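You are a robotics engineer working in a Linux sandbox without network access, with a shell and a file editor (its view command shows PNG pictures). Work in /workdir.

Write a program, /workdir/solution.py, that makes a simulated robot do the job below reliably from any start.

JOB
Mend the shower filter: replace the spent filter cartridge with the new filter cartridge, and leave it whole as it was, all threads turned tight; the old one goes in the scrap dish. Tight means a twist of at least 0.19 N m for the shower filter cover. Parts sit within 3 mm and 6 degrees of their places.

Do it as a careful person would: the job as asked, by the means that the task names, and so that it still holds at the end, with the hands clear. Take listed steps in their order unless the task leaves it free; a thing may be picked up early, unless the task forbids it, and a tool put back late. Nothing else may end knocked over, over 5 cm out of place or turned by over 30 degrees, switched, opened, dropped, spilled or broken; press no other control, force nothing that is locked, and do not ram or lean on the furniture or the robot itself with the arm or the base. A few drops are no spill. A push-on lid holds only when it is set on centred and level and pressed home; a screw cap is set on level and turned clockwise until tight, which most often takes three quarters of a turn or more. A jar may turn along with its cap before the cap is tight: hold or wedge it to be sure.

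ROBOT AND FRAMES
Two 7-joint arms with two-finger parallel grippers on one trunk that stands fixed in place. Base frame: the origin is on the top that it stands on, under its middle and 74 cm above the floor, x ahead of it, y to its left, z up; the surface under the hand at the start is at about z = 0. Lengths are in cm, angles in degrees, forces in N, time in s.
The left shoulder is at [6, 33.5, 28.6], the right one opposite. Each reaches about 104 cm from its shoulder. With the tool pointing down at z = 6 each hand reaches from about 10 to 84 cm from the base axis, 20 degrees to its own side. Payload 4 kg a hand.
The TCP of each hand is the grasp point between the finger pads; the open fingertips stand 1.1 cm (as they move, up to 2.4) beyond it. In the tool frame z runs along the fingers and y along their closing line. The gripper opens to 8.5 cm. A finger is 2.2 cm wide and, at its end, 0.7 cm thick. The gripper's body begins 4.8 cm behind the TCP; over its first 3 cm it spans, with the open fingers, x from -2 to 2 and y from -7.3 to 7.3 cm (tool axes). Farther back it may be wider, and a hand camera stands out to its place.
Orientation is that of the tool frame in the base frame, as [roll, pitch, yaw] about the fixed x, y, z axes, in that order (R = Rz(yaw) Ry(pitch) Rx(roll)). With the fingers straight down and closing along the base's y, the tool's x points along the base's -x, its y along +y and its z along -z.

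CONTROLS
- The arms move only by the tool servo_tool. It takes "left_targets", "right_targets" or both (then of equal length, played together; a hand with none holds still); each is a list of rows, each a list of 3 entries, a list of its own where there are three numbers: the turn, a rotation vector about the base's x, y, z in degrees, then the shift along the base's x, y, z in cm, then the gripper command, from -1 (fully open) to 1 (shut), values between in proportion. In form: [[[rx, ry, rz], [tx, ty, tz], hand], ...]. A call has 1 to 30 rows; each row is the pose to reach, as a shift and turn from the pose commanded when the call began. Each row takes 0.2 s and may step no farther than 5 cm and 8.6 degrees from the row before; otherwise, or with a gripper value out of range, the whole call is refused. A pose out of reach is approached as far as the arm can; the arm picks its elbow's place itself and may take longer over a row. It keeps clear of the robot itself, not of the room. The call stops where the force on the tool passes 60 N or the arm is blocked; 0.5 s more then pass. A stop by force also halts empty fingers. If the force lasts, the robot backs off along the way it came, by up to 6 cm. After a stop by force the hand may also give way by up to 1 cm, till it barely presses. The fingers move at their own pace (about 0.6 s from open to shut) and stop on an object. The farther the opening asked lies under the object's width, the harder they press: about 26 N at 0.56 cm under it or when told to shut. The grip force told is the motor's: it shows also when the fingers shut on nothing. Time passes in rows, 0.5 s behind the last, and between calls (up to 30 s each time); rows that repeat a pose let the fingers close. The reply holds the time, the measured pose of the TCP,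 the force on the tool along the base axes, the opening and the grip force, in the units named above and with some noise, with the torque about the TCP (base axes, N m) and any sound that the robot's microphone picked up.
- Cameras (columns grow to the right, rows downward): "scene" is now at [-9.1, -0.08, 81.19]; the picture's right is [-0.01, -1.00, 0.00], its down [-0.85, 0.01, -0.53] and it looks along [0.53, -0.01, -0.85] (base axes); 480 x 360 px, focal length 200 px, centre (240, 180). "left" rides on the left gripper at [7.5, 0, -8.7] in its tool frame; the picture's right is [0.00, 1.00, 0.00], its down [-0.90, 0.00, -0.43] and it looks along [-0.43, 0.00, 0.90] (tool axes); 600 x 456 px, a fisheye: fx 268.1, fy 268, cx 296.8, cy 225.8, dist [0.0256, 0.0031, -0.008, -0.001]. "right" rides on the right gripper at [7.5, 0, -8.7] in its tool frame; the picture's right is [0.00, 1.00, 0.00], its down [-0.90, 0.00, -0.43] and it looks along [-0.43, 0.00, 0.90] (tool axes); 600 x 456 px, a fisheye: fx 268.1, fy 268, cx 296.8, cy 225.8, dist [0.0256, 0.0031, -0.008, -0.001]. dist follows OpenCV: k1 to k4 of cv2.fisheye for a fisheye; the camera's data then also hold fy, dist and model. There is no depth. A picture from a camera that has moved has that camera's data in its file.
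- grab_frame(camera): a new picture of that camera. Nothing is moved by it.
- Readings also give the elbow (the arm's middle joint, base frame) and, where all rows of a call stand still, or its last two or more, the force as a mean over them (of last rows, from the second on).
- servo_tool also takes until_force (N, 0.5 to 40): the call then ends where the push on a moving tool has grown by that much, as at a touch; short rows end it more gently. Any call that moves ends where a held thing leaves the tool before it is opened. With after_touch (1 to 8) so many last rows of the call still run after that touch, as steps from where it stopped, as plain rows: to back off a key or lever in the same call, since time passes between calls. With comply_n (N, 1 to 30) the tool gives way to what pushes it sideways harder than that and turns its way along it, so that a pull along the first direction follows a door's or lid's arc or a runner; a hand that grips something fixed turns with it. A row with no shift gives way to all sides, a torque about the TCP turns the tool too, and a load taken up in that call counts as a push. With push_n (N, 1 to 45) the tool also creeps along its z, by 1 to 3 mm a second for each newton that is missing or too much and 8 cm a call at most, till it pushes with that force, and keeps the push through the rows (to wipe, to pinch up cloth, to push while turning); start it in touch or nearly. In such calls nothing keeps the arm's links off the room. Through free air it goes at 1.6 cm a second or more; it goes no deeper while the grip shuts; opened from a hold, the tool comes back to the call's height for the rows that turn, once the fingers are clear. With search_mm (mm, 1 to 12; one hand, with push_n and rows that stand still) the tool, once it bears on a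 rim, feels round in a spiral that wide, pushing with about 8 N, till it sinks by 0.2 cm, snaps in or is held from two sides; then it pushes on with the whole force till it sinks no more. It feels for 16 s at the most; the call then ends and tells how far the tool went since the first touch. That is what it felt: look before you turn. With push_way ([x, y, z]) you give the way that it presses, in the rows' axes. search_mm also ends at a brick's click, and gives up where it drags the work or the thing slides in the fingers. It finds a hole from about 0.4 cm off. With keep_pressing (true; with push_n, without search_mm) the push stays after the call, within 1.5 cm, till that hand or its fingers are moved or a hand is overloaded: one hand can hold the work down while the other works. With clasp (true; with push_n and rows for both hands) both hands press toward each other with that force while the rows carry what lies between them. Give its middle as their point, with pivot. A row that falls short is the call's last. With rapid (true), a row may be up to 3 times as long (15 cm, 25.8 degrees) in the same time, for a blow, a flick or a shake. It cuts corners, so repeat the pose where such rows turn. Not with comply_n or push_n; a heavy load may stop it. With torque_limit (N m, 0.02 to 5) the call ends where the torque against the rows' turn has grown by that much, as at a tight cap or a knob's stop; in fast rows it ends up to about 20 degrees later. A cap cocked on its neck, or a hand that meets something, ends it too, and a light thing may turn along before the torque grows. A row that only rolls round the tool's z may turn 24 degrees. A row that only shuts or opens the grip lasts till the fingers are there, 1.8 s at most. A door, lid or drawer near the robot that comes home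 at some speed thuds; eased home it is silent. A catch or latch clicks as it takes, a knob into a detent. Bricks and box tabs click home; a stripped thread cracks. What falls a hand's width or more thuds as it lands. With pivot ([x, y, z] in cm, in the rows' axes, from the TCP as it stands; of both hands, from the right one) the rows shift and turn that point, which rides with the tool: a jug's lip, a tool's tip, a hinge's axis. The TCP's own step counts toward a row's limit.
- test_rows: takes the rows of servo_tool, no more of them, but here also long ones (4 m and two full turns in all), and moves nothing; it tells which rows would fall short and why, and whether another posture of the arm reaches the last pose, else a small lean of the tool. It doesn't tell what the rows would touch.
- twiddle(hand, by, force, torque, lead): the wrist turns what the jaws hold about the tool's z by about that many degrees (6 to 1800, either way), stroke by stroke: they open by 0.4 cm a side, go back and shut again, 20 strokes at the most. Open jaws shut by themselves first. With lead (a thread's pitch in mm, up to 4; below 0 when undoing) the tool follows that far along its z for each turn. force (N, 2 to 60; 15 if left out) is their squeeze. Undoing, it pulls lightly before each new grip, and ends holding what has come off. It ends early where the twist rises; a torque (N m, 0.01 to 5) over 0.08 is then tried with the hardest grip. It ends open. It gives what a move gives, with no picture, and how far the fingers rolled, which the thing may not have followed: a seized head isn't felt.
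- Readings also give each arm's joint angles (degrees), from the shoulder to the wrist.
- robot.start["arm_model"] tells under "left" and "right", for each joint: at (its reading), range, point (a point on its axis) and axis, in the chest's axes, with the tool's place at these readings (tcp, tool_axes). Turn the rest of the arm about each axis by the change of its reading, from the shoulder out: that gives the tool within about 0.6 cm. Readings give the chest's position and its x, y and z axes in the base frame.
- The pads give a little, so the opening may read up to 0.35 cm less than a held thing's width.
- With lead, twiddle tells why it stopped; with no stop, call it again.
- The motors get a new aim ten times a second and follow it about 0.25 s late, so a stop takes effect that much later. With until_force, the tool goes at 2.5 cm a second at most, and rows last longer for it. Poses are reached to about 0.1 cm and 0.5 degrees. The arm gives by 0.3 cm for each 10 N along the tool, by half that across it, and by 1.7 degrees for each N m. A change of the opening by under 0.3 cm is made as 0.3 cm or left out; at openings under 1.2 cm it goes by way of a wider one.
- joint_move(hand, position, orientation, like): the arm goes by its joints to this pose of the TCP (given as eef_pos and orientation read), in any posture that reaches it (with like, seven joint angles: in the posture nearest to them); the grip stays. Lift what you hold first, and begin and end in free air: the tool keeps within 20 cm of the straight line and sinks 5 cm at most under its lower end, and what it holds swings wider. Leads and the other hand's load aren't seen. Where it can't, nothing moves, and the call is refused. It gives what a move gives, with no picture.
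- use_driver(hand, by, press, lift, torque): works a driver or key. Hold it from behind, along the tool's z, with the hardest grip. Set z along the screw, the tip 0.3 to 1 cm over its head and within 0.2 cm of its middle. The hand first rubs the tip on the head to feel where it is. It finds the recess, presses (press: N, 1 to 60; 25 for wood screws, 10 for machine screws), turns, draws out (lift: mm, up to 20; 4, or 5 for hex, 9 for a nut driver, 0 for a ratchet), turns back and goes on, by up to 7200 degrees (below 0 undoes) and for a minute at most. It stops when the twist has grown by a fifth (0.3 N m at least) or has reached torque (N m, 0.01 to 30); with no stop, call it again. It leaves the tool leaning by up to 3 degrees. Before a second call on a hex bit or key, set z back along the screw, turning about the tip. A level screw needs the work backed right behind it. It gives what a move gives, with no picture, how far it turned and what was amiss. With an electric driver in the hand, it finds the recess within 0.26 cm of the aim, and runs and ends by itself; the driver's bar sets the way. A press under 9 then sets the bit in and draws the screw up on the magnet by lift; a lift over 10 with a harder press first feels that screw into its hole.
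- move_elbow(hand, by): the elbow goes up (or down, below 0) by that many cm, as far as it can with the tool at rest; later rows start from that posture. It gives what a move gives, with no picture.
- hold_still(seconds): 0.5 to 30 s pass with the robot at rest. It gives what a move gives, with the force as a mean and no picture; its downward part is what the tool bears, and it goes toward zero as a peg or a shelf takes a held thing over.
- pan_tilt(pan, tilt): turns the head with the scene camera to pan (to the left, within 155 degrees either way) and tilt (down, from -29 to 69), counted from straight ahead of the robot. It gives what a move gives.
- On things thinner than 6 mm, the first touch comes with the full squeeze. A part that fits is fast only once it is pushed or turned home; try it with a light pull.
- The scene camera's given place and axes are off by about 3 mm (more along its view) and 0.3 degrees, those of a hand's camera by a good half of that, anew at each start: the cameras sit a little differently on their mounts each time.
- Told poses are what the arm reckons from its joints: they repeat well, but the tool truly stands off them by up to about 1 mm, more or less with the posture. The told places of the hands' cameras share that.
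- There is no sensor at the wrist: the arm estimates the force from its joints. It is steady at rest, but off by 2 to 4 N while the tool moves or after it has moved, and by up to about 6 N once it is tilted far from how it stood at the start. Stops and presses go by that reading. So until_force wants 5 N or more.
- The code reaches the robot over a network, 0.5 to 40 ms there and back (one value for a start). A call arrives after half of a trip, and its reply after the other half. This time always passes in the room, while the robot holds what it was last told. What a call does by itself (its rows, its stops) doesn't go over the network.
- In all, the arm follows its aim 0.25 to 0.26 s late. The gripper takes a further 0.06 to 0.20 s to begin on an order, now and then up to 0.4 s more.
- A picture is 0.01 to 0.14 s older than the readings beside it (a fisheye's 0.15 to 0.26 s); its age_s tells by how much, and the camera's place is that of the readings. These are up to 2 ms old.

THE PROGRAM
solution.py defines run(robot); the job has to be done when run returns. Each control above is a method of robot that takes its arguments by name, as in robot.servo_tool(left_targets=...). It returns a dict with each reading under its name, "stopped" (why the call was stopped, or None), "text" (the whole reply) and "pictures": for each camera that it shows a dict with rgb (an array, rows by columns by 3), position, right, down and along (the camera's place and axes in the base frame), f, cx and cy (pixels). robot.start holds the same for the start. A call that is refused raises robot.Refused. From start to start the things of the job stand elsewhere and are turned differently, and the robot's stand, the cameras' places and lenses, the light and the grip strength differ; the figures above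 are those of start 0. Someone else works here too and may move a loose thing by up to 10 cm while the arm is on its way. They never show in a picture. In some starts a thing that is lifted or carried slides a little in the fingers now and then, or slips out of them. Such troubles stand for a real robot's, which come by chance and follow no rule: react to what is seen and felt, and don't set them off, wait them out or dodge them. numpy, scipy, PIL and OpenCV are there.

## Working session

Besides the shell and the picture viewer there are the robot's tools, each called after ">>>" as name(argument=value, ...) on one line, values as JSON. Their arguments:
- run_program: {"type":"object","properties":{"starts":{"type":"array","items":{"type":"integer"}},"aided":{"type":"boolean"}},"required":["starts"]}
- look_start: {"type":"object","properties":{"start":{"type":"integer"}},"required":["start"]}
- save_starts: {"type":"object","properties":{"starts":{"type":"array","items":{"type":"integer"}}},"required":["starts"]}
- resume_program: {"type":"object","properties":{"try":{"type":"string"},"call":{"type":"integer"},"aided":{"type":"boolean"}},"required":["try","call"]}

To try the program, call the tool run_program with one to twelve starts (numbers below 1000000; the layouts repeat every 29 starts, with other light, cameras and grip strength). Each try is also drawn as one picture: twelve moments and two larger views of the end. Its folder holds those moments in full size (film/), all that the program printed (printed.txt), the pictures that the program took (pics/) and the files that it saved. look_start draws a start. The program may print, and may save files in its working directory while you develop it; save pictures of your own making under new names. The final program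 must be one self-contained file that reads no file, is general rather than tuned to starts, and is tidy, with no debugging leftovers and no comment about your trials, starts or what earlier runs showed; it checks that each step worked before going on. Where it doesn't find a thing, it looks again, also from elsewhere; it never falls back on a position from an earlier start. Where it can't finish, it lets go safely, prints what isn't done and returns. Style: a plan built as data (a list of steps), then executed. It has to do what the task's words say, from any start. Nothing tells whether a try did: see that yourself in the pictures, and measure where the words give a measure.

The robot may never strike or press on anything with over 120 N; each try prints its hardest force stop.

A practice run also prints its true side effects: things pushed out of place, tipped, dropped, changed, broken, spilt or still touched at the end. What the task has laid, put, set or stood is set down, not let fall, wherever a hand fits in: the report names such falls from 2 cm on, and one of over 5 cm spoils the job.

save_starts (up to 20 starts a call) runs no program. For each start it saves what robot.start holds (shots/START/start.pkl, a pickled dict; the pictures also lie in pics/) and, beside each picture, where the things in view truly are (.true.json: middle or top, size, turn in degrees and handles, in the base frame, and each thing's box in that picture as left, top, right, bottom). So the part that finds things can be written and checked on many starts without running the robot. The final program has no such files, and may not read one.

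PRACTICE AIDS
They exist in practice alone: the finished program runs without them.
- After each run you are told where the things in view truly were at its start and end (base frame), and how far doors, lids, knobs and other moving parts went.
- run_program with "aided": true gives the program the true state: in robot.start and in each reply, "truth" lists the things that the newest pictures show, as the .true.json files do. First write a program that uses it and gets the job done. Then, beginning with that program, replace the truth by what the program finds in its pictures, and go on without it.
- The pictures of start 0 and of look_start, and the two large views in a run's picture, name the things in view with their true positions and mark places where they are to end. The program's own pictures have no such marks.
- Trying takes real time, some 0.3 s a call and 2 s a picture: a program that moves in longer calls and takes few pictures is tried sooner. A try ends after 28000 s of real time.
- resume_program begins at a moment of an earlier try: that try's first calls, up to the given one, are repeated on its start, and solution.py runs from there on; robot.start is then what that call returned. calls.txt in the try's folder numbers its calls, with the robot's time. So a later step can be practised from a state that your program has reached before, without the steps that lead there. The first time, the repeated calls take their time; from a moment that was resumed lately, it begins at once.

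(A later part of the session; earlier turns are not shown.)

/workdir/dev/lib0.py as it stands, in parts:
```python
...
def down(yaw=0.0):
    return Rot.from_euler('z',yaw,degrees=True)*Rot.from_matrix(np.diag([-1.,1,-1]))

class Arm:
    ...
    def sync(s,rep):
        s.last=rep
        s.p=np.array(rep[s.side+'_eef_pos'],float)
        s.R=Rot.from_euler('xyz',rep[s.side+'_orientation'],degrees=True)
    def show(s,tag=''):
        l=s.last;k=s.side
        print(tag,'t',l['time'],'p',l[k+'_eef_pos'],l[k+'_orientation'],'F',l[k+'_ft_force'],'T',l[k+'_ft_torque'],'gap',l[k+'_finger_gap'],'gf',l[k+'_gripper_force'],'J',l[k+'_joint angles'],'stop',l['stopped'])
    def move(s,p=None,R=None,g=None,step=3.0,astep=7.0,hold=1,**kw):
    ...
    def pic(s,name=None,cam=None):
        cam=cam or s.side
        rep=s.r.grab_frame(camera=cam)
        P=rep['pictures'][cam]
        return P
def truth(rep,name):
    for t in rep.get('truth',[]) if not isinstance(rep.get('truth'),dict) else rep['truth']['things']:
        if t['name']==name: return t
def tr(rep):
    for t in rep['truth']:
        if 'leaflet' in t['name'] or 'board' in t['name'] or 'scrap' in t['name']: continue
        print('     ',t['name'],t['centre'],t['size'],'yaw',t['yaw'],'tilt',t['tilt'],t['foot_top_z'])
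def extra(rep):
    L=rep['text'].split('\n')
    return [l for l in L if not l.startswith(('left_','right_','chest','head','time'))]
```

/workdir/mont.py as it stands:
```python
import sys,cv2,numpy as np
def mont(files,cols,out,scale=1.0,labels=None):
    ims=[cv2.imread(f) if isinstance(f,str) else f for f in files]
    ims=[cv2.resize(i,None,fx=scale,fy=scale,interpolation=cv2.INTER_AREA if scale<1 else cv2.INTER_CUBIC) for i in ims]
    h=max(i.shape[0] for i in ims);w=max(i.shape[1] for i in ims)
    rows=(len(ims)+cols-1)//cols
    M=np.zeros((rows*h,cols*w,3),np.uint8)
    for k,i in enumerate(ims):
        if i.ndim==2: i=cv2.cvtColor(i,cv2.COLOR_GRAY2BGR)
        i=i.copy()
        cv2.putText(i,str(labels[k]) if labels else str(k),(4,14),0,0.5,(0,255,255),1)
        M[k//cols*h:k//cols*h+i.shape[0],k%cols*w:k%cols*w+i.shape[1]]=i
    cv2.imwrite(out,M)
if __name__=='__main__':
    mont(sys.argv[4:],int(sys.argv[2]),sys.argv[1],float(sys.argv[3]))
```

>>> resume_program(try="004_start5", call=31, aided=true)

```text
start 5: the program ran to its end; ended at 283 s after 16 calls; force stops 0; side effects: none; picture: runs/005_start5/film.png
truly, at the start (base frame, cm): new filter cartridge middle [35.2, -3.1, 2.9], turned 161.0 degrees; shower filter cover middle [39.9, -19.0, 6.8], turned 90.0 degrees; scrap top [39.3, 23.0, 1.3], turned 90.0 degrees; scrap dish middle [39.3, 23.0, 2.2], turned 90.0 degrees; shower filter work board middle [37.5, -1.0, 0.9], turned 90.0 degrees; shower filter leaflet middle [16.0, 3.9, 13.3], turned 91.0 degrees; shower filter base middle [39.9, -19.0, 4.8], turned 90.0 degrees
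truly, at the end (base frame, cm): new filter cartridge middle [35.3, -3.1, 2.9], turned 161.0 degrees; shower filter cover middle [40.0, -19.0, 7.4], turned -126.0 degrees; scrap top [39.3, 23.0, 1.3], turned 90.0 degrees; shower filter base middle [40.0, -19.0, 4.8], turned 91.0 degrees; shower filter work board middle [37.5, -1.0, 0.9], turned 90.0 degrees; scrap dish middle [39.3, 23.0, 2.2], turned 90.0 degrees; shower filter leaflet middle [16.0, 3.9, 13.3], turned 91.0 degrees
]
      shower filter base [39.9, -19.0, 4.8] [6.0, 6.0, 7.8] yaw 91.0 tilt 0 [0.9, 8.7]
tw t 179.3 p [40.38, -19.08, 8.22] [179.8, 0.4, 177.8] F [-2.0, -1.4, 0.6] T [0.4, -0.31, -0.17] gap 7.21 gf 0.1 J [-9.7, 36.9, -44.8, 118.0, 40.2, 40.9, 116.6] stop None
['fingers rolled: -120.0', 'strokes: 3']
      new filter cartridge [35.2, -3.1, 2.9] [4.2, 4.2, 4.0] yaw 161.0 tilt 0 [0.9, 4.9]
      shower filter cover [39.9, -19.0, 7.4] [5.8, 5.8, 8.2] yaw -176.0 tilt 0 [3.3, 11.5]
      shower filter base [39.9, -19.0, 4.8] [6.0, 6.0, 7.8] yaw 91.0 tilt 0 [0.9, 8.7]
tw t 204.9 p [39.87, -18.81, 8.54] [-178.8, 0.7, -123.9] F [0.4, -1.1, -0.5] T [0.51, 0.11, 0.05] gap 7.17 gf 0.0 J [-16.8, 43.1, -59.8, 119.0, 53.1, 48.8, 161.1] stop None
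['fingers rolled: -120.0', 'strokes: 3']
      new filter cartridge [35.2, -3.1, 2.9] [4.2, 4.2, 4.0] yaw 161.0 tilt 0 [0.9, 4.9]
      shower filter cover [39.9, -19.0, 7.4] [5.8, 5.8, 8.2] yaw -129.0 tilt 0 [3.3, 11.5]
      shower filter base [39.9, -19.0, 4.8] [6.0, 6.0, 7.8] yaw 90.0 tilt 0 [0.9, 8.7]
tw t 230.8 p [39.88, -19.07, 8.82] [-178.9, 0.7, -124.4] F [-2.0, -0.3, 1.0] T [0.26, -0.29, -0.08] gap 7.24 gf 0.1 J [-17.9, 43.2, -60.9, 118.9, 53.1, 49.6, 160.9] stop None
['fingers rolled: -120.0', 'strokes: 3']
      new filter cartridge [35.2, -3.1, 2.9] [4.2, 4.2, 4.0] yaw 161.0 tilt 0 [0.9, 4.9]
      shower filter cover [39.9, -19.0, 7.4] [5.8, 5.8, 8.2] yaw -126.0 tilt 0 [3.3, 11.5]
      shower filter base [39.9, -19.0, 4.8] [6.0, 6.0, 7.8] yaw 91.0 tilt 0 [0.9, 8.7]
tw t 256.7 p [40.11, -18.87, 8.88] [-179.5, 0.8, -124.6] F [-0.2, -1.1, -0.2] T [0.32, -0.02, -0.16] gap 7.24 gf 0.1 J [-18.4, 44.0, -61.7, 118.2, 52.9, 50.3, 161.1] stop None
['fingers rolled: -120.0', 'strokes: 3']
      new filter cartridge [35.2, -3.1, 2.9] [4.2, 4.2, 4.0] yaw 161.0 tilt 0 [0.9, 4.9]
      shower filter cover [40.0, -19.0, 7.4] [5.8, 5.8, 8.2] yaw -126.0 tilt 0 [3.3, 11.5]
      shower filter base [40.0, -19.0, 4.8] [6.0, 6.0, 7.8] yaw 91.0 tilt 0 [0.9, 8.7]
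tw t 282.6 p [40.15, -18.87, 9.08] [-179.7, 1.0, -124.7] F [-1.7, -0.4, -0.3] T [0.23, -0.15, -0.06] gap 7.24 gf 0.0 J [-19.1, 44.3, -62.6, 118.0, 52.9, 50.9, 161.3] stop None
['fingers rolled: -120.0', 'strokes: 3']
      new filter cartridge [35.3, -3.1, 2.9] [4.2, 4.2, 4.0] yaw 161.0 tilt 0 [0.9, 4.9]
      shower filter cover [40.0, -19.0, 7.4] [5.8, 5.8, 8.2] yaw -126.0 tilt 0 [3.3, 11.5]
      shower filter base [40.0, -19.0, 4.8] [6.0, 6.0, 7.8] yaw 91.0 tilt 0 [0.9, 8.7]
```

```bash
cd /workdir; grep -v 'new filter' runs/005_start5/printed.txt | cut -c1-250; cat runs/005_start5/calls.txt | tail -20
```

```text
tw t 114.7 p [39.94, -19.04, 7.77] [-179.7, -0.1, -179.6] F [-0.4, -0.1, 1.1] T [0.06, -0.08, -0.05] gap 7.28 gf 0.1 J [-6.2, 35.9, -40.5, 118.3, 37.3, 39.4, 121.4] stop None
['fingers rolled: -120.0', 'strokes: 2']
      shower filter cover [39.9, -19.0, 7.3] [5.8, 5.8, 8.2] yaw -59.0 tilt 0 [3.2, 11.4]
      shower filter base [39.9, -19.0, 4.8] [6.0, 6.0, 7.8] yaw 91.0 tilt 0 [0.9, 8.7]
tw t 133.5 p [39.92, -19.05, 7.88] [-179.5, 0.1, -179.4] F [-0.2, 0.2, 0.7] T [0.3, -0.02, -0.29] gap 7.21 gf 0.0 J [-7.1, 36.2, -42.1, 118.5, 38.9, 40.0, 119.8] stop None
['fingers rolled: -120.0', 'strokes: 2']
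      shower filter cover [39.9, -19.0, 7.4] [5.8, 5.8, 8.2] yaw 61.0 tilt 0 [3.3, 11.5]
      shower filter base [39.9, -19.0, 4.8] [6.0, 6.0, 7.8] yaw 91.0 tilt 0 [0.9, 8.7]
tw t 152.9 p [39.94, -19.06, 8.0] [-179.8, 0.6, -179.3] F [-0.2, -1.2, 1.9] T [0.36, 0.02, -0.08] gap 7.21 gf 0.1 J [-8.3, 36.4, -43.6, 118.9, 40.4, 40.0, 118.5] stop None
['fingers rolled: -120.0', 'strokes: 2']
      shower filter cover [39.9, -19.0, 7.4] [5.8, 5.8, 8.2] yaw -179.0 tilt 0 [3.3, 11.5]
      shower filter base [39.9, -19.0, 4.8] [6.0, 6.0, 7.8] yaw 91.0 tilt 0 [0.9, 8.7]
tw t 179.3 p [40.38, -19.08, 8.22] [179.8, 0.4, 177.8] F [-2.0, -1.4, 0.6] T [0.4, -0.31, -0.17] gap 7.21 gf 0.1 J [-9.7, 36.9, -44.8, 118.0, 40.2, 40.9, 116.6] stop None
['fingers rolled: -120.0', 'strokes: 3']
      shower filter cover [39.9, -19.0, 7.4] [5.8, 5.8, 8.2] yaw -176.0 tilt 0 [3.3, 11.5]
      shower filter base [39.9, -19.0, 4.8] [6.0, 6.0, 7.8] yaw 91.0 tilt 0 [0.9, 8.7]
tw t 204.9 p [39.87, -18.81, 8.54] [-178.8, 0.7, -123.9] F [0.4, -1.1, -0.5] T [0.51, 0.11, 0.05] gap 7.17 gf 0.0 J [-16.8, 43.1, -59.8, 119.0, 53.1, 48.8, 161.1] stop None
['fingers rolled: -120.0', 'strokes: 3']
      shower filter cover [39.9, -19.0, 7.4] [5.8, 5.8, 8.2] yaw -129.0 tilt 0 [3.3, 11.5]
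      shower filter base [39.9, -19.0, 4.8] [6.0, 6.0, 7.8] yaw 90.0 tilt 0 [0.9, 8.7]
tw t 230.8 p [39.88, -19.07, 8.82] [-178.9, 0.7, -124.4] F [-2.0, -0.3, 1.0] T [0.26, -0.29, -0.08] gap 7.24 gf 0.1 J [-17.9, 43.2, -60.9, 118.9, 53.1, 49.6, 160.9] stop None
['fingers rolled: -120.0', 'strokes: 3']
      shower filter cover [39.9, -19.0, 7.4] [5.8, 5.8, 8.2] yaw -126.0 tilt 0 [3.3, 11.5]
      shower filter base [39.9, -19.0, 4.8] [6.0, 6.0, 7.8] yaw 91.0 tilt 0 [0.9, 8.7]
tw t 256.7 p [40.11, -18.87, 8.88] [-179.5, 0.8, -124.6] F [-0.2, -1.1, -0.2] T [0.32, -0.02, -0.16] gap 7.24 gf 0.1 J [-18.4, 44.0, -61.7, 118.2, 52.9, 50.3, 161.1] stop None
['fingers rolled: -120.0', 'strokes: 3']
      shower filter cover [40.0, -19.0, 7.4] [5.8, 5.8, 8.2] yaw -126.0 tilt 0 [3.3, 11.5]
      shower filter base [40.0, -19.0, 4.8] [6.0, 6.0, 7.8] yaw 91.0 tilt 0 [0.9, 8.7]
tw t 282.6 p [40.15, -18.87, 9.08] [-179.7, 1.0, -124.7] F [-1.7, -0.4, -0.3] T [0.23, -0.15, -0.06] gap 7.24 gf 0.0 J [-19.1, 44.3, -62.6, 118.0, 52.9, 50.9, 161.3] stop None
['fingers rolled: -120.0', 'strokes: 3']
      shower filter cover [40.0, -19.0, 7.4] [5.8, 5.8, 8.2] yaw -126.0 tilt 0 [3.3, 11.5]
      shower filter base [40.0, -19.0, 4.8] [6.0, 6.0, 7.8] yaw 91.0 tilt 0 [0.9, 8.7]
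28 75.2 s twiddle
29 75.2 s grab_frame
30 96.3 s twiddle
31 96.3 s grab_frame
32 114.7 s twiddle
33 114.7 s grab_frame
34 133.5 s twiddle
35 133.5 s grab_frame
36 152.9 s twiddle
37 152.9 s grab_frame
38 179.3 s twiddle
39 179.3 s grab_frame
40 204.9 s twiddle
41 204.9 s grab_frame
42 230.8 s twiddle
43 230.8 s grab_frame
44 256.7 s twiddle
45 256.7 s grab_frame
46 282.6 s twiddle
47 282.6 s grab_frame
```

View /workdir/runs/005_start5/film.png

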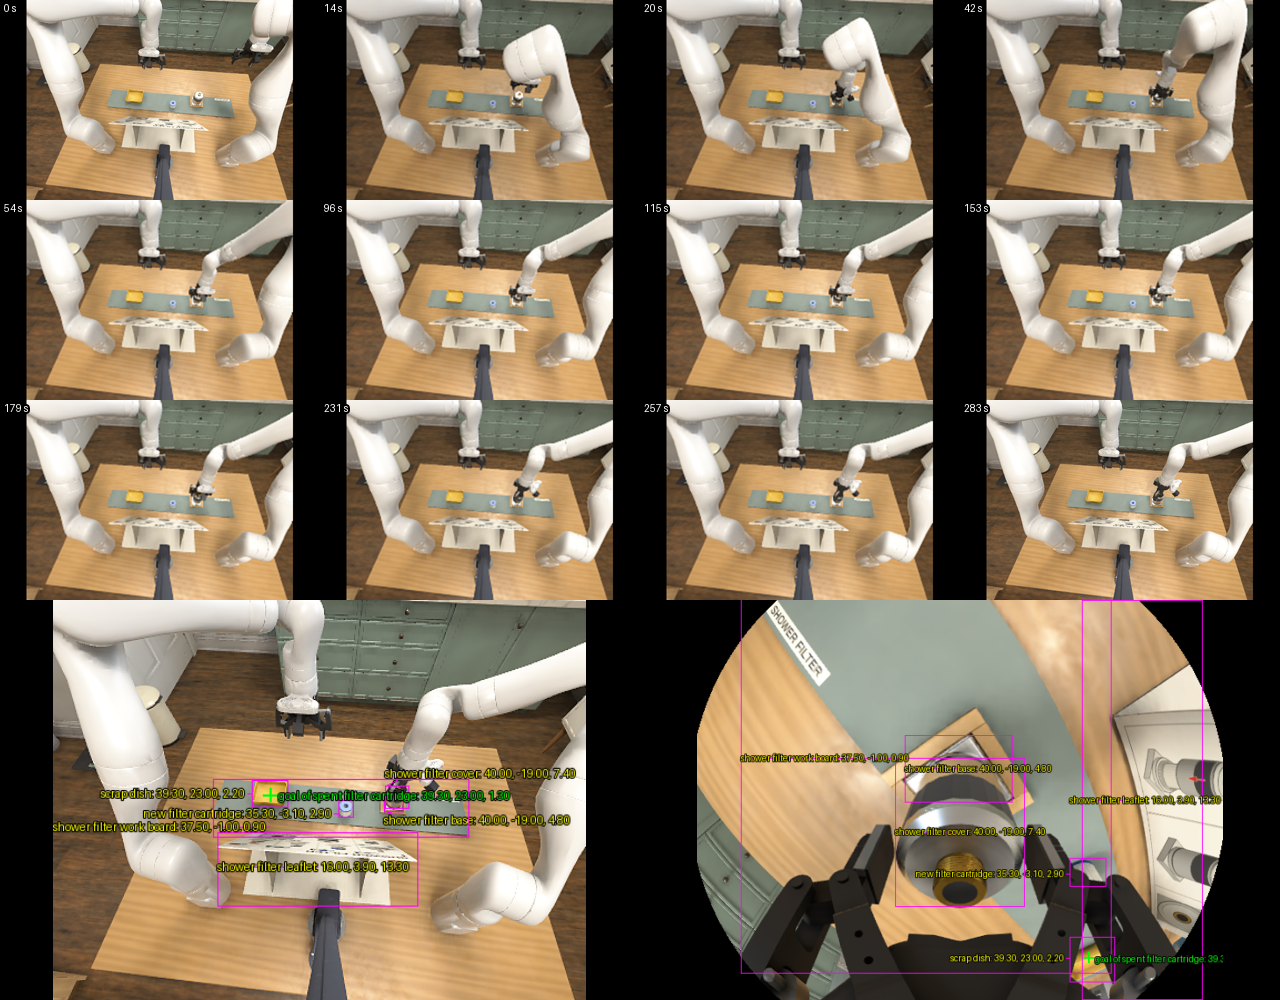

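```bash
cd /workdir; ls -la --time-style=full-iso runs/*/solution.py runs/*/film.png; cat > dev/e3.py <<'E'
def run(robot):
    A=Arm(robot,'right'); A.g=-0.7
    b=np.array([39.9,-19.0])
    A.move([39.9,-19.0,7.7],down(0))
    A.move(g=1,hold=3); A.show('grip')
    for dz in (0.2,0.2,0.3):
        A.move(A.p+[0,0,dz],step=0.5,hold=3); A.show('lift'); rep=robot.grab_frame(camera='right'); tr(rep)
    if truth(rep,'shower filter base')['centre'][2]>5.0:
        A.move(A.p-[0,0,0.7]); return
    A.move(A.p+[0,0,7],step=1); A.show('lift'); tr(robot.grab_frame(camera='right'))
    A.move([38,-33,A.p[2]]); A.show(); A.pic()
    A.move([38,-33,6.5]); 
    A.move([38,-33,4.5],until_force=6,step=0.3); A.show('touch')
    A.move(g=-1,hold=3); A.show()
    A.move([38,-33,16]);  tr(robot.grab_frame(camera='right'))
    for p in ([0,0,16],[0,0,12],[-4,0,12],[-6,0,8],[5,0,12]):
        A.move(np.r_[b,0]+p);  tr(robot.grab_frame(camera='right'))
E
cat dev/lib0.py dev/e3.py > solution.py
```

```text
-rw-r--r-- 1 agent agent 1087862 1970-01-01 00:00:00.000000000 +0000 runs/003_start6/film.png
-rw-r--r-- 1 agent agent    2671 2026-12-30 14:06:04.858465017 +0000 runs/003_start6/solution.py
-rw-r--r-- 1 agent agent 1337426 1970-01-01 00:00:00.000000000 +0000 runs/004_start5/film.png
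-rw-r--r-- 1 agent agent    3204 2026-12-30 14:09:03.576162416 +0000 runs/004_start5/solution.py
-rw-r--r-- 1 agent agent 1446341 1970-01-01 00:00:00.000000000 +0000 runs/005_start5/film.png
-rw-r--r-- 1 agent agent    3264 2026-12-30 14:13:48.649866916 +0000 runs/005_start5/solution.py
```

>>> resume_program(try="005_start5", call=37, aided=true)

```text
start 5: the program ran to its end; ended at 161 s after 9 calls; force stops 0; side effects: sf cover is still touched; picture: runs/006_start5/film.png
truly, at the start (base frame, cm): new filter cartridge middle [35.2, -3.1, 2.9], turned 161.0 degrees; shower filter cover middle [39.9, -19.0, 6.8], turned 90.0 degrees; scrap top [39.3, 23.0, 1.3], turned 90.0 degrees; scrap dish middle [39.3, 23.0, 2.2], turned 90.0 degrees; shower filter work board middle [37.5, -1.0, 0.9], turned 90.0 degrees; shower filter leaflet middle [16.0, 3.9, 13.3], turned 91.0 degrees; shower filter base middle [39.9, -19.0, 4.8], turned 90.0 degrees
truly, at the end (base frame, cm): new filter cartridge middle [35.2, -3.1, 2.9], turned 161.0 degrees; shower filter cover middle [39.9, -19.0, 7.4], turned -179.0 degrees; scrap top [39.3, 23.0, 1.3], turned 90.0 degrees; shower filter base middle [39.9, -19.0, 4.8], turned 90.0 degrees; shower filter work board middle [37.5, -1.0, 0.9], turned 90.0 degrees; scrap dish middle [39.3, 23.0, 2.2], turned 90.0 degrees; shower filter leaflet middle [16.0, 3.9, 13.3], turned 91.0 degrees
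grip t 155.6 p [39.83, -19.03, 7.67] [-179.7, -0.2, -179.9] F [-0.1, 0.0, 0.4] T [0.24, 0.07, -0.17] gap 5.81 gf 25.4 J [-8.1, 37.1, -43.4, 118.5, 40.1, 40.4, 118.3] stop None
lift t 156.9 p [39.83, -19.03, 7.77] [-179.8, -0.2, -179.9] F [0.1, 0.0, -2.4] T [0.27, 0.12, -0.16] gap 5.81 gf 25.9 J [-8.4, 37.0, -43.7, 118.4, 39.9, 40.6, 118.6] stop None
      new filter cartridge [35.2, -3.1, 2.9] [4.2, 4.2, 4.0] yaw 161.0 tilt 0 [0.9, 4.9]
      shower filter cover [39.9, -19.0, 7.5] [5.8, 5.8, 8.2] yaw -179.0 tilt 0 [3.4, 11.6]
      shower filter base [39.9, -19.0, 4.9] [6.0, 6.0, 7.8] yaw 90.0 tilt 0 [1.0, 8.8]
lift t 158.2 p [39.83, -19.03, 7.98] [-179.8, -0.2, -179.9] F [-0.2, 0.4, -2.9] T [0.21, -0.01, -0.25] gap 5.81 gf 25.3 J [-8.6, 36.8, -44.0, 118.3, 39.6, 40.9, 118.8] stop None
      new filter cartridge [35.2, -3.1, 2.9] [4.2, 4.2, 4.0] yaw 161.0 tilt 0 [0.9, 4.9]
      shower filter cover [39.9, -19.0, 7.7] [5.8, 5.8, 8.2] yaw -179.0 tilt 0 [3.6, 11.9]
      shower filter base [39.9, -19.0, 5.1] [6.0, 6.0, 7.8] yaw 90.0 tilt 0 [1.2, 9.1]
lift t 159.6 p [39.86, -19.02, 8.25] [-179.8, -0.2, -179.9] F [0.0, 0.6, -2.1] T [0.13, 0.05, -0.26] gap 5.81 gf 25.7 J [-8.8, 36.6, -44.4, 118.1, 39.2, 41.3, 119.1] stop None
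      new filter cartridge [35.2, -3.1, 2.9] [4.2, 4.2, 4.0] yaw 161.0 tilt 0 [0.9, 4.9]
      shower filter cover [39.9, -19.0, 8.0] [5.8, 5.8, 8.2] yaw -179.0 tilt 0 [3.9, 12.1]
      shower filter base [39.9, -19.0, 5.4] [6.0, 6.0, 7.8] yaw 90.0 tilt 0 [1.5, 9.3]
```

```bash
cd /workdir; cat > dev/e3.py <<'E'
def run(robot):
    A=Arm(robot,'right'); A.g=-0.7
    b=np.array([39.9,-19.0])
    A.move([39.9,-19.0,7.7],down(0))
    A.move(R=down(-30),astep=20)
    rep=A.move(g=1,hold=3); A.show('grip'); print(rep.get("right joints allow a turn about the tool's z of"))
    for k in range(8):
        A.move(A.p+[0,0,0.2/8],R=down(-30+40*(k+1)),astep=8); A.show('turn'); 
        rep=robot.grab_frame(camera='right'); tr(rep)
    for dz in (0.2,0.3):
        A.move(A.p+[0,0,dz],step=0.5,hold=3); A.show('lift'); rep=robot.grab_frame(camera='right'); tr(rep)
    if truth(rep,'shower filter base')['centre'][2]>5.0:
        A.move(A.p-[0,0,0.5]); return
    A.move(A.p+[0,0,7],step=1); A.show('lift'); tr(robot.grab_frame(camera='right'))
    A.move(R=down(150),astep=20)
    A.move(R=down(0),astep=20)
    A.move([38,-33,A.p[2]]); A.show(); A.pic()
    A.move([38,-33,6.5]); 
    A.move([38,-33,4.5],until_force=6,step=0.3); A.show('touch')
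    A.move(g=-1,hold=3); A.show()
    A.move([38,-33,16]);  tr(robot.grab_frame(camera='right'))
    for p in ([0,0,16],[0,0,12],[-4,0,12],[-6,0,8],[5,0,12]):
        A.move(np.r_[b,0]+p);  tr(robot.grab_frame(camera='right'))
E
cat dev/lib0.py dev/e3.py > solution.py
```

```text
(no output)
```

>>> resume_program(try="005_start5", call=37, aided=true)

```text
start 5: the program ran to its end; ended at 191 s after 44 calls; force stops 0; side effects: none; picture: runs/007_start5/film.png
truly, at the start (base frame, cm): new filter cartridge middle [35.2, -3.1, 2.9], turned 161.0 degrees; shower filter cover middle [39.9, -19.0, 6.8], turned 90.0 degrees; scrap top [39.3, 23.0, 1.3], turned 90.0 degrees; scrap dish middle [39.3, 23.0, 2.2], turned 90.0 degrees; shower filter work board middle [37.5, -1.0, 0.9], turned 90.0 degrees; shower filter leaflet middle [16.0, 3.9, 13.3], turned 91.0 degrees; shower filter base middle [39.9, -19.0, 4.8], turned 90.0 degrees
truly, at the end (base frame, cm): new filter cartridge middle [35.0, -3.1, 2.9], turned 161.0 degrees; steel sediment screen middle [39.6, -18.9, 7.2], turned 90.0 degrees; filter seal middle [39.6, -18.9, 8.1], turned 90.0 degrees; shower filter cover middle [37.6, -32.8, 5.0], turned -105.0 degrees; spent filter cartridge middle [39.6, -18.9, 4.7], turned 90.0 degrees; scrap top [39.2, 23.0, 1.3], turned 90.0 degrees; shower filter base middle [39.6, -18.9, 4.8], turned 90.0 degrees; shower filter work board middle [37.3, -1.0, 0.9], turned 90.0 degrees; scrap dish middle [39.2, 23.0, 2.2], turned 90.0 degrees; shower filter leaflet middle [16.0, 3.9, 13.3], turned 91.0 degrees
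 [3.8, 3.8, 0.9] yaw 90.0 tilt 0 [6.7, 7.6]
      filter seal [39.6, -18.9, 8.1] [3.0, 3.0, 0.9] yaw 90.0 tilt 0 [7.6, 8.5]
      shower filter cover [37.6, -32.8, 5.0] [5.8, 5.8, 8.2] yaw -105.0 tilt 0 [0.9, 9.1]
      spent filter cartridge [39.6, -18.9, 4.7] [4.2, 4.2, 4.0] yaw 90.0 tilt 0 [2.7, 6.7]
      shower filter base [39.6, -18.9, 4.8] [6.0, 6.0, 7.8] yaw 90.0 tilt 0 [0.9, 8.7]
      new filter cartridge [35.0, -3.1, 2.9] [4.2, 4.2, 4.0] yaw 161.0 tilt 0 [0.9, 4.9]
      steel sediment screen [39.6, -18.9, 7.2] [3.8, 3.8, 0.9] yaw 90.0 tilt 0 [6.7, 7.6]
      filter seal [39.6, -18.9, 8.1] [3.0, 3.0, 0.9] yaw 90.0 tilt 0 [7.6, 8.5]
      shower filter cover [37.6, -32.8, 5.0] [5.8, 5.8, 8.2] yaw -105.0 tilt 0 [0.9, 9.1]
      spent filter cartridge [39.6, -18.9, 4.7] [4.2, 4.2, 4.0] yaw 90.0 tilt 0 [2.7, 6.7]
      shower filter base [39.6, -18.9, 4.8] [6.0, 6.0, 7.8] yaw 90.0 tilt 0 [0.9, 8.7]
      new filter cartridge [35.0, -3.1, 2.9] [4.2, 4.2, 4.0] yaw 161.0 tilt 0 [0.9, 4.9]
      steel sediment screen [39.6, -18.9, 7.2] [3.8, 3.8, 0.9] yaw 90.0 tilt 0 [6.7, 7.6]
      filter seal [39.6, -18.9, 8.1] [3.0, 3.0, 0.9] yaw 90.0 tilt 0 [7.6, 8.5]
      shower filter cover [37.6, -32.8, 5.0] [5.8, 5.8, 8.2] yaw -105.0 tilt 0 [0.9, 9.1]
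      spent filter cartridge [39.6, -18.9, 4.7] [4.2, 4.2, 4.0] yaw 90.0 tilt 0 [2.7, 6.7]
      shower filter base [39.6, -18.9, 4.8] [6.0, 6.0, 7.8] yaw 90.0 tilt 0 [0.9, 8.7]
      new filter cartridge [35.0, -3.1, 2.9] [4.2, 4.2, 4.0] yaw 161.0 tilt 0 [0.9, 4.9]
      steel sediment screen [39.6, -18.9, 7.2] [3.8, 3.8, 0.9] yaw 90.0 tilt 0 [6.7, 7.6]
      filter seal [39.6, -18.9, 8.1] [3.0, 3.0, 0.9] yaw 90.0 tilt 0 [7.6, 8.5]
      shower filter cover [37.6, -32.8, 5.0] [5.8, 5.8, 8.2] yaw -105.0 tilt 0 [0.9, 9.1]
      spent filter cartridge [39.6, -18.9, 4.7] [4.2, 4.2, 4.0] yaw 90.0 tilt 0 [2.7, 6.7]
      shower filter base [39.6, -18.9, 4.8] [6.0, 6.0, 7.8] yaw 90.0 tilt 0 [0.9, 8.7]
      new filter cartridge [35.0, -3.1, 2.9] [4.2, 4.2, 4.0] yaw 161.0 tilt 0 [0.9, 4.9]
      steel sediment screen [39.6, -18.9, 7.2] [3.8, 3.8, 0.9] yaw 90.0 tilt 0 [6.7, 7.6]
      filter seal [39.6, -18.9, 8.1] [3.0, 3.0, 0.9] yaw 90.0 tilt 0 [7.6, 8.5]
      shower filter cover [37.6, -32.8, 5.0] [5.8, 5.8, 8.2] yaw -105.0 tilt 0 [0.9, 9.1]
      spent filter cartridge [39.6, -18.9, 4.7] [4.2, 4.2, 4.0] yaw 90.0 tilt 0 [2.7, 6.7]
      shower filter base [39.6, -18.9, 4.8] [6.0, 6.0, 7.8] yaw 90.0 tilt 0 [0.9, 8.7]
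```

```bash
cd /workdir; grep -v 'new filter' runs/007_start5/printed.txt | cut -c1-250
```

```text
grip t 156.7 p [39.85, -19.0, 7.67] [-179.8, -0.3, 150.0] F [-2.2, -0.1, 0.8] T [0.26, 0.16, -0.13] gap 5.71 gf 25.3 J [-3.4, 34.5, -35.8, 118.5, 32.9, 37.4, 95.4] stop None
[360.0, -110.0]
turn t 158.4 p [39.87, -19.02, 7.7] [-179.7, -0.3, -170.4] F [-0.6, -2.3, 1.6] T [0.13, -0.07, -0.46] gap 5.77 gf 26.6 J [-9.9, 38.4, -46.5, 118.2, 42.5, 42.1, 125.5] stop None
      shower filter cover [39.9, -19.0, 7.4] [5.8, 5.8, 8.2] yaw -176.0 tilt 0 [3.3, 11.5]
      shower filter base [39.9, -19.0, 4.8] [6.0, 6.0, 7.8] yaw 91.0 tilt 0 [0.9, 8.7]
turn t 160.4 p [39.97, -19.0, 7.77] [-179.7, -0.3, -130.8] F [-0.8, -2.5, 0.8] T [0.12, -0.3, -0.57] gap 5.81 gf 25.9 J [-15.1, 43.1, -56.4, 118.1, 51.0, 47.8, 156.8] stop None
      shower filter cover [39.9, -19.0, 7.4] [5.8, 5.8, 8.2] yaw -176.0 tilt 0 [3.3, 11.5]
      shower filter base [39.9, -19.0, 4.8] [6.0, 6.0, 7.8] yaw 91.0 tilt 0 [0.9, 8.7]
turn t 162.4 p [39.86, -18.96, 7.88] [-179.9, 0.0, -90.9] F [-1.9, -2.8, 3.2] T [0.48, -0.06, -0.67] gap 5.77 gf 25.9 J [-23.5, 74.6, -93.9, 118.2, 74.7, 86.1, 174.5] stop None
      shower filter cover [39.9, -19.0, 7.4] [5.8, 5.8, 8.2] yaw -176.0 tilt 0 [3.3, 11.6]
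      shower filter base [39.9, -19.0, 4.8] [6.0, 6.0, 7.8] yaw 91.0 tilt 0 [0.9, 8.7]
turn t 163.7 p [39.86, -18.92, 7.94] [-179.6, 0.0, -83.1] F [-0.2, -2.0, 3.6] T [0.47, -0.12, -0.57] gap 5.81 gf 26.2 J [-16.0, 97.1, -117.2, 118.7, 83.4, 117.2, 174.4] stop None
      shower filter cover [39.9, -19.0, 7.4] [5.8, 5.8, 8.2] yaw -176.0 tilt 0 [3.3, 11.6]
      shower filter base [39.9, -19.0, 4.8] [6.0, 6.0, 7.8] yaw 91.0 tilt 0 [0.9, 8.7]
turn t 164.6 p [39.85, -18.95, 7.93] [-179.5, -0.3, -82.5] F [3.6, -1.6, 5.2] T [0.44, -0.12, -0.4] gap 5.81 gf 25.6 J [-15.9, 97.0, -117.0, 118.7, 83.4, 117.3, 174.8] stop None
      shower filter cover [39.9, -19.0, 7.4] [5.8, 5.8, 8.2] yaw -176.0 tilt 0 [3.3, 11.6]
      shower filter base [39.9, -19.0, 4.8] [6.0, 6.0, 7.8] yaw 91.0 tilt 0 [0.9, 8.7]
turn t 165.4 p [39.84, -18.95, 7.94] [-179.4, -0.3, -82.4] F [2.5, -3.4, 5.0] T [0.42, -0.29, -0.61] gap 5.81 gf 26.0 J [-15.9, 96.9, -116.9, 118.8, 83.4, 117.2, 174.9] stop None
      shower filter cover [39.9, -19.0, 7.4] [5.8, 5.8, 8.2] yaw -176.0 tilt 0 [3.3, 11.6]
      shower filter base [39.9, -19.0, 4.8] [6.0, 6.0, 7.8] yaw 91.0 tilt 0 [0.9, 8.8]
turn t 166.1 p [39.77, -18.93, 7.95] [-179.1, -0.3, -82.4] F [5.3, -3.2, 2.3] T [0.43, -0.15, -0.62] gap 5.81 gf 25.8 J [-15.8, 96.8, -116.9, 119.2, 83.5, 117.2, 174.6] stop None
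      shower filter cover [39.8, -19.0, 7.5] [5.8, 5.8, 8.2] yaw -176.0 tilt 1 [3.3, 11.6]
      shower filter base [39.9, -19.0, 4.8] [6.0, 6.0, 7.8] yaw 91.0 tilt 1 [0.9, 8.8]
turn t 166.9 p [39.76, -18.96, 7.95] [-179.1, -0.4, -81.9] F [5.5, -3.2, 3.8] T [0.38, -0.23, -0.64] gap 5.77 gf 25.9 J [-15.9, 96.8, -116.9, 119.2, 83.5, 117.2, 175.1] stop None
      shower filter cover [39.8, -19.0, 7.5] [5.8, 5.8, 8.2] yaw -176.0 tilt 1 [3.3, 11.6]
      shower filter base [39.9, -19.0, 4.8] [6.0, 6.0, 7.8] yaw 91.0 tilt 1 [0.9, 8.8]
lift t 168.2 p [39.72, -18.93, 7.97] [-179.0, -0.6, -81.8] F [5.6, -3.8, -0.1] T [0.28, -0.25, -0.67] gap 5.77 gf 26.0 J [-15.7, 96.6, -116.8, 119.2, 83.4, 117.2, 174.9] stop None
      shower filter cover [39.8, -18.9, 7.5] [5.8, 5.8, 8.2] yaw -176.0 tilt 1 [3.3, 11.6]
      shower filter base [39.8, -19.0, 4.9] [6.0, 6.0, 7.8] yaw 91.0 tilt 1 [0.9, 8.8]
lift t 169.5 p [39.42, -18.85, 8.31] [-179.6, -0.3, -80.8] F [0.2, -0.5, -0.3] T [0.28, 0.11, -0.23] gap 5.77 gf 26.0 J [-15.6, 96.3, -117.2, 119.1, 82.4, 117.1, 175.5] stop None
      shower filter cover [39.4, -18.8, 7.8] [5.8, 5.8, 8.2] yaw -176.0 tilt 1 [3.6, 11.9]
      shower filter base [39.6, -18.9, 4.8] [6.0, 6.0, 7.8] yaw 90.0 tilt 0 [0.9, 8.7]
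lift t 171.7 p [39.4, -18.86, 15.26] [-179.5, -0.3, -80.9] F [-2.8, 1.0, -1.5] T [0.0, -0.25, -0.25] gap 5.77 gf 25.6 J [-15.4, 86.9, -121.6, 114.4, 73.2, 117.4, 175.3] stop None
      steel sediment screen [39.6, -18.9, 7.2] [3.8, 3.8, 0.9] yaw 90.0 tilt 0 [6.7, 7.6]
      shower filter cover [39.4, -18.8, 14.7] [5.8, 5.8, 8.2] yaw -176.0 tilt 1 [10.6, 18.9]
      spent filter cartridge [39.6, -18.9, 4.7] [4.2, 4.2, 4.0] yaw 90.0 tilt 0 [2.7, 6.7]
      shower filter base [39.6, -18.9, 4.8] [6.0, 6.0, 7.8] yaw 90.0 tilt 0 [0.9, 8.7]
 t 178.4 p [37.52, -32.84, 15.3] [-179.6, -0.6, -10.7] F [0.0, -0.8, -0.8] T [0.4, 0.07, -0.11] gap 5.77 gf 25.7 J [57.9, 32.6, 83.0, 125.6, -40.4, 56.9, 37.8] stop None
touch t 181.3 p [37.54, -32.92, 5.57] [-179.7, -0.6, -10.7] F [0.3, -1.0, 2.5] T [0.23, 0.19, 0.0] gap 5.77 gf 25.8 J [43.9, 42.4, 64.5, 132.1, -60.9, 44.6, 53.9] stop stopped in row 5 (right hand): the force on the tool changed by as much as was ask
 t 182.8 p [37.54, -32.8, 5.6] [-179.7, -0.6, -10.7] F [0.4, -0.8, 2.0] T [0.35, 0.08, 0.0] gap 8.47 gf 0.0 J [44.1, 42.4, 64.5, 132.2, -60.9, 44.6, 53.8] stop None
      steel sediment screen [39.6, -18.9, 7.2] [3.8, 3.8, 0.9] yaw 90.0 tilt 0 [6.7, 7.6]
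      filter seal [39.6, -18.9, 8.1] [3.0, 3.0, 0.9] yaw 90.0 tilt 0 [7.6, 8.5]
      shower filter cover [37.6, -32.8, 5.0] [5.8, 5.8, 8.2] yaw -105.0 tilt 0 [0.9, 9.1]
      spent filter cartridge [39.6, -18.9, 4.7] [4.2, 4.2, 4.0] yaw 90.0 tilt 0 [2.7, 6.7]
      shower filter base [39.6, -18.9, 4.8] [6.0, 6.0, 7.8] yaw 90.0 tilt 0 [0.9, 8.7]
      steel sediment screen [39.6, -18.9, 7.2] [3.8, 3.8, 0.9] yaw 90.0 tilt 0 [6.7, 7.6]
      filter seal [39.6, -18.9, 8.1] [3.0, 3.0, 0.9] yaw 90.0 tilt 0 [7.6, 8.5]
      shower filter cover [37.6, -32.8, 5.0] [5.8, 5.8, 8.2] yaw -105.0 tilt 0 [0.9, 9.1]
      spent filter cartridge [39.6, -18.9, 4.7] [4.2, 4.2, 4.0] yaw 90.0 tilt 0 [2.7, 6.7]
      shower filter base [39.6, -18.9, 4.8] [6.0, 6.0, 7.8] yaw 90.0 tilt 0 [0.9, 8.7]
      steel sediment screen [39.6, -18.9, 7.2] [3.8, 3.8, 0.9] yaw 90.0 tilt 0 [6.7, 7.6]
      filter seal [39.6, -18.9, 8.1] [3.0, 3.0, 0.9] yaw 90.0 tilt 0 [7.6, 8.5]
      shower filter cover [37.6, -32.8, 5.0] [5.8, 5.8, 8.2] yaw -105.0 tilt 0 [0.9, 9.1]
      spent filter cartridge [39.6, -18.9, 4.7] [4.2, 4.2, 4.0] yaw 90.0 tilt 0 [2.7, 6.7]
      shower filter base [39.6, -18.9, 4.8] [6.0, 6.0, 7.8] yaw 90.0 tilt 0 [0.9, 8.7]
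      steel sediment screen [39.6, -18.9, 7.2] [3.8, 3.8, 0.9] yaw 90.0 tilt 0 [6.7, 7.6]
      filter seal [39.6, -18.9, 8.1] [3.0, 3.0, 0.9] yaw 90.0 tilt 0 [7.6, 8.5]
      shower filter cover [37.6, -32.8, 5.0] [5.8, 5.8, 8.2] yaw -105.0 tilt 0 [0.9, 9.1]
      spent filter cartridge [39.6, -18.9, 4.7] [4.2, 4.2, 4.0] yaw 90.0 tilt 0 [2.7, 6.7]
      shower filter base [39.6, -18.9, 4.8] [6.0, 6.0, 7.8] yaw 90.0 tilt 0 [0.9, 8.7]
      steel sediment screen [39.6, -18.9, 7.2] [3.8, 3.8, 0.9] yaw 90.0 tilt 0 [6.7, 7.6]
      filter seal [39.6, -18.9, 8.1] [3.0, 3.0, 0.9] yaw 90.0 tilt 0 [7.6, 8.5]
      shower filter cover [37.6, -32.8, 5.0] [5.8, 5.8, 8.2] yaw -105.0 tilt 0 [0.9, 9.1]
      spent filter cartridge [39.6, -18.9, 4.7] [4.2, 4.2, 4.0] yaw 90.0 tilt 0 [2.7, 6.7]
      shower filter base [39.6, -18.9, 4.8] [6.0, 6.0, 7.8] yaw 90.0 tilt 0 [0.9, 8.7]
      steel sediment screen [39.6, -18.9, 7.2] [3.8, 3.8, 0.9] yaw 90.0 tilt 0 [6.7, 7.6]
      filter seal [39.6, -18.9, 8.1] [3.0, 3.0, 0.9] yaw 90.0 tilt 0 [7.6, 8.5]
      shower filter cover [37.6, -32.8, 5.0] [5.8, 5.8, 8.2] yaw -105.0 tilt 0 [0.9, 9.1]
      spent filter cartridge [39.6, -18.9, 4.7] [4.2, 4.2, 4.0] yaw 90.0 tilt 0 [2.7, 6.7]
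      shower filter base [39.6, -18.9, 4.8] [6.0, 6.0, 7.8] yaw 90.0 tilt 0 [0.9, 8.7]
```

```bash
cd /workdir; python3 -c "
from mont import mont
import cv2,glob
F=sorted(glob.glob('runs/007_start5/pics/*_right.png'))[-8:]
print(F)
mont([F[0],F[2]],2,'v/a.png',1.05)
I=[cv2.imread(f)[80:380,150:450] for f in F[3:]]
mont(I,3,'v/b.png',2.1)
"
```

```text
['runs/007_start5/pics/079_right.png', 'runs/007_start5/pics/083_right.png', 'runs/007_start5/pics/089_right.png', 'runs/007_start5/pics/091_right.png', 'runs/007_start5/pics/093_right.png', 'runs/007_start5/pics/095_right.png', 'runs/007_start5/pics/097_right.png', 'runs/007_start5/pics/100_right.png']
```

View /workdir/v/a.png

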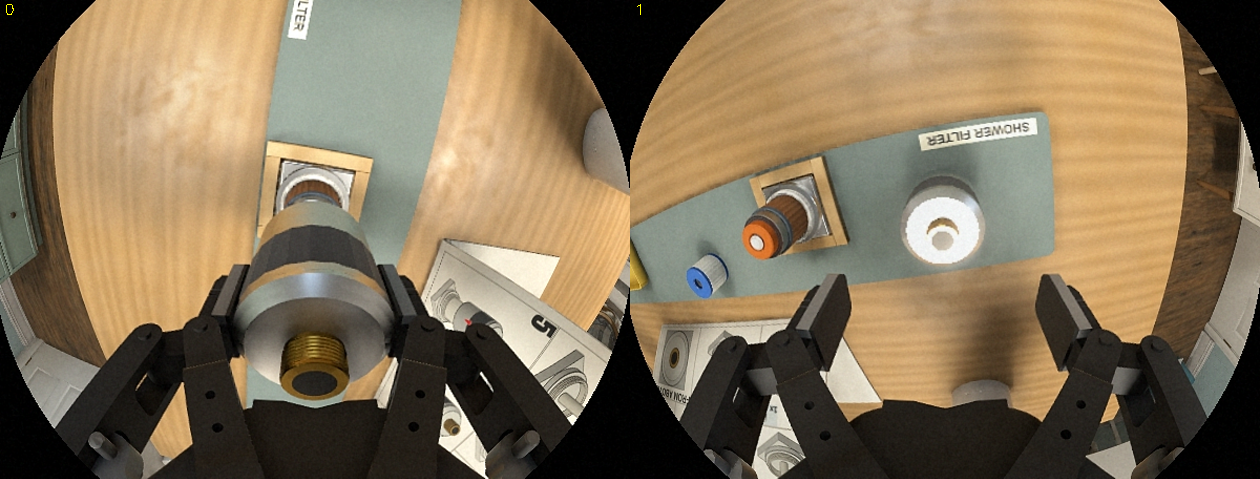

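View /workdir/v/b.png

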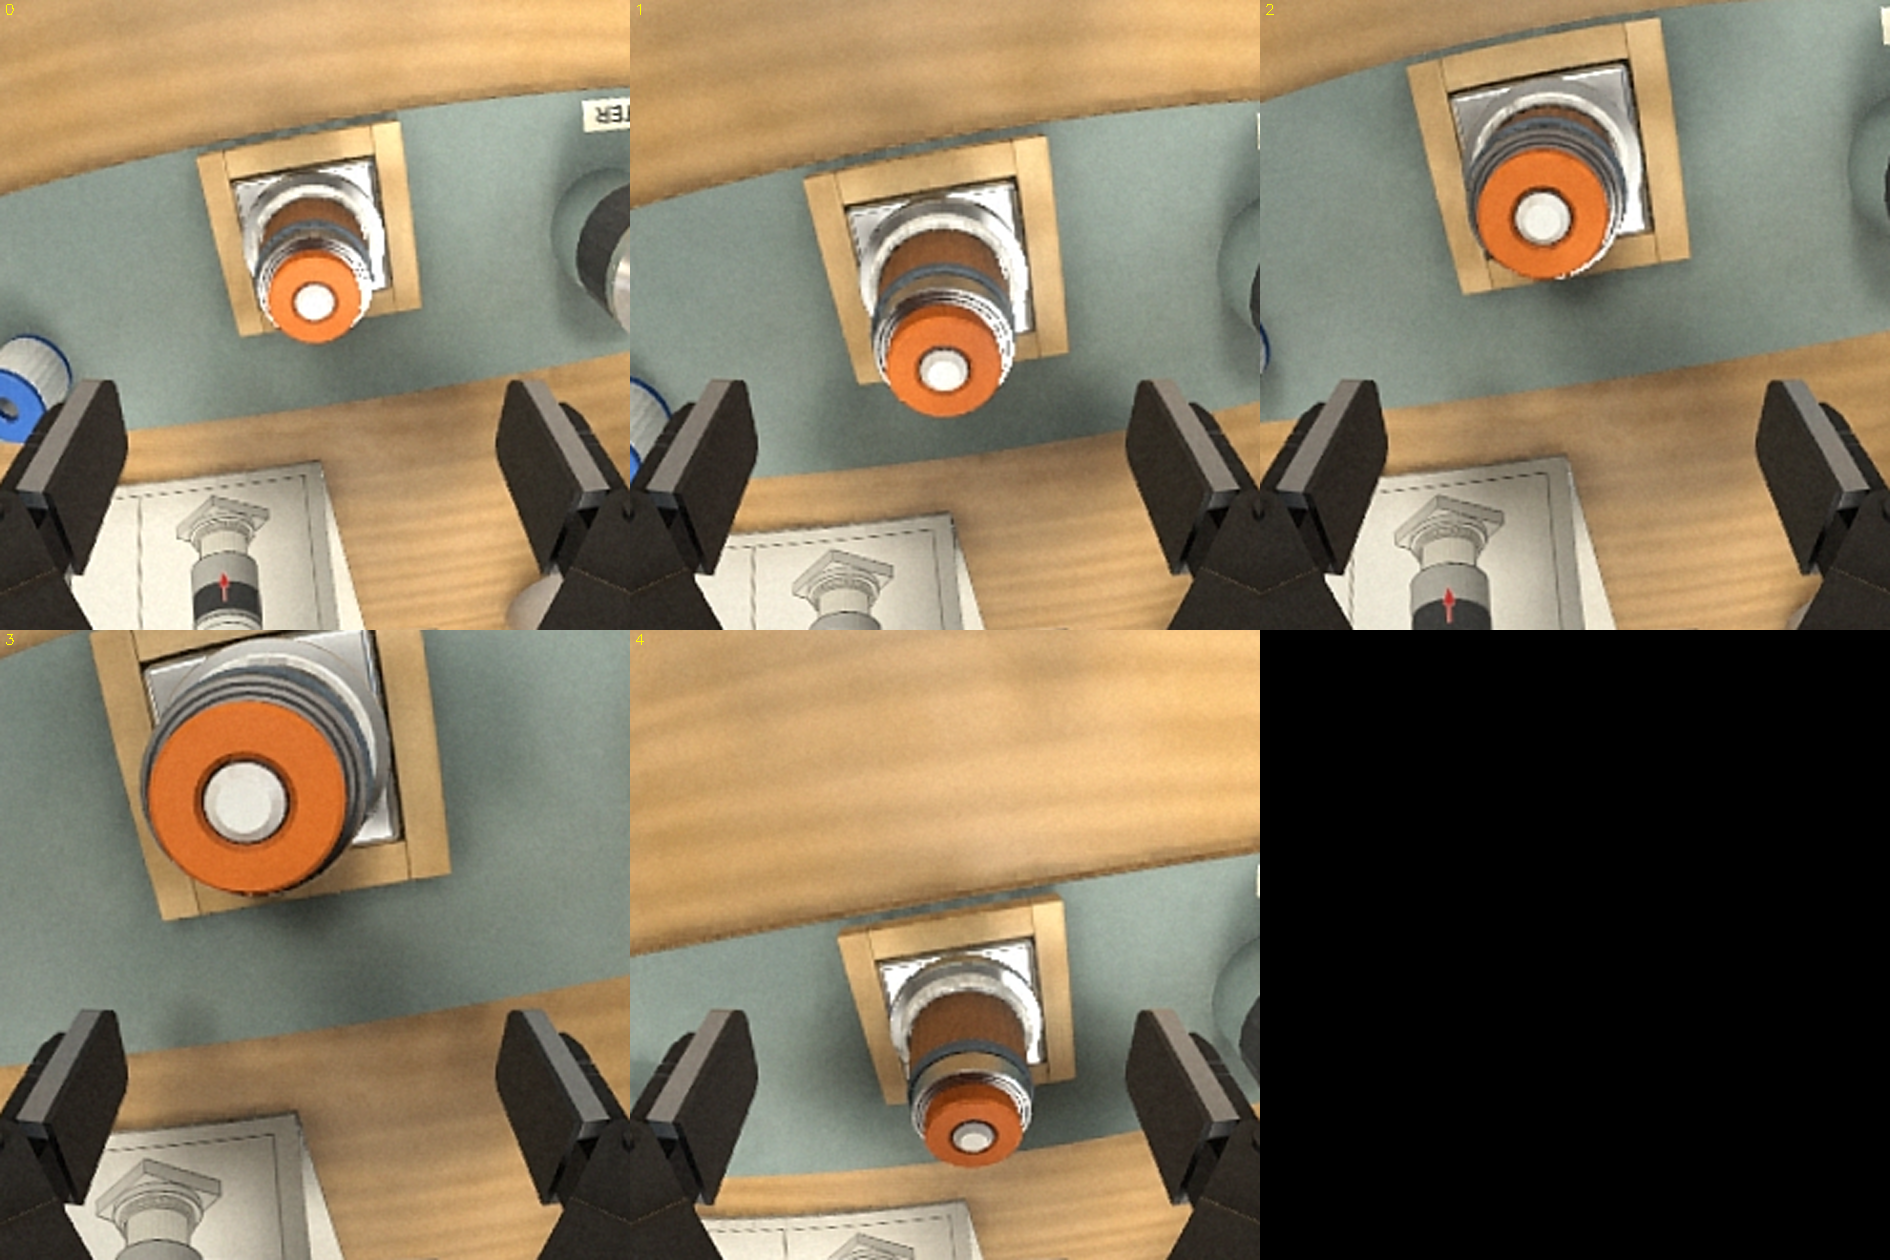

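```bash
cd /workdir; cat >> dev/lib0.py <<'E'
def roll(A,deg,dz=0.0,step=24,hold=0,**kw):
    n=int(np.ceil(abs(deg)/step))
    ax=-A.R.apply([0,0,1])
    rows=[]
    for i in range(1,n+1):
        rv=Rot.from_rotvec(ax*deg*i/n,degrees=True).as_rotvec(degrees=True)
        rows.append([list(map(float,ax*deg*i/n)),[0,0,float(dz*i/n)],float(A.g)])
    rows+=[rows[-1]]*hold
    rep=A.r.servo_tool(**{A.side+'_targets':rows},**kw)
    A.last=rep
    if rep['stopped']: A.sync(rep)
    else: A.p=A.p+[0,0,dz]; A.R=Rot.from_rotvec(ax*deg,degrees=True)*A.R
    return rep
def tc(robot,cam='right',names=('cover','base')):
    rep=robot.grab_frame(camera=cam)
    print('     ',[(t['name'][-6:],t['centre'],t['yaw'],t['tilt']) for t in rep['truth'] if t['name'].endswith(names)])
    return rep
E
cat > dev/e3.py <<'E'
def run(robot):
    A=Arm(robot,'right'); A.g=-0.7
    A.move([39.9,-19.0,7.8],down(0))
    roll(A,-170); A.show('back')
    rep=robot.move_elbow(hand='right',by=10); A.last=rep; A.show('elbow'); print(rep['right_elbow'])
    A.move(g=1,hold=3); A.show('grip')
    rep=roll(A,60,step=8,torque_limit=0.2); A.show('undo'); tc(robot); print(extra(rep))
    rep=robot.hold_still(seconds=0.5); print(rep['text'])
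    for dz in (0.15,0.15,0.15,0.2):
        A.move(A.p+[0,0,dz],hold=1); A.show('lift'); rep=tc(robot)
    A.move(A.p+[0,0,0.6]); rep=tc(robot)
    A.move(A.p+[0,0,-2.0],until_force=5,step=0.2); A.show('down'); tc(robot)
    roll(A,120,step=20); A.show('ccw'); tc(robot)
    try:
        roll(A,-240,dz=-0.13); A.show('cw'); tc(robot)
    except robot.Refused as e:
        print('refused',e); roll(A,-240); A.show('cw'); tc(robot)
    for k in range(5):
        A.move(g=-0.75,hold=1); roll(A,240); A.move(A.p+[0,0,-0.1],g=1,hold=2)
        rep=roll(A,-240,torque_limit=0.25); A.show('cw'); print(extra(rep)); tc(robot)
        if rep['stopped']: break
    for k in range(6):
        rep=roll(A,-6,step=3); A.show('more'); print(extra(rep)); tc(robot)
    A.move(g=-1,hold=2); A.show(); tc(robot)
E
cat dev/lib0.py dev/e3.py > solution.py
```

```text
(no output)
```

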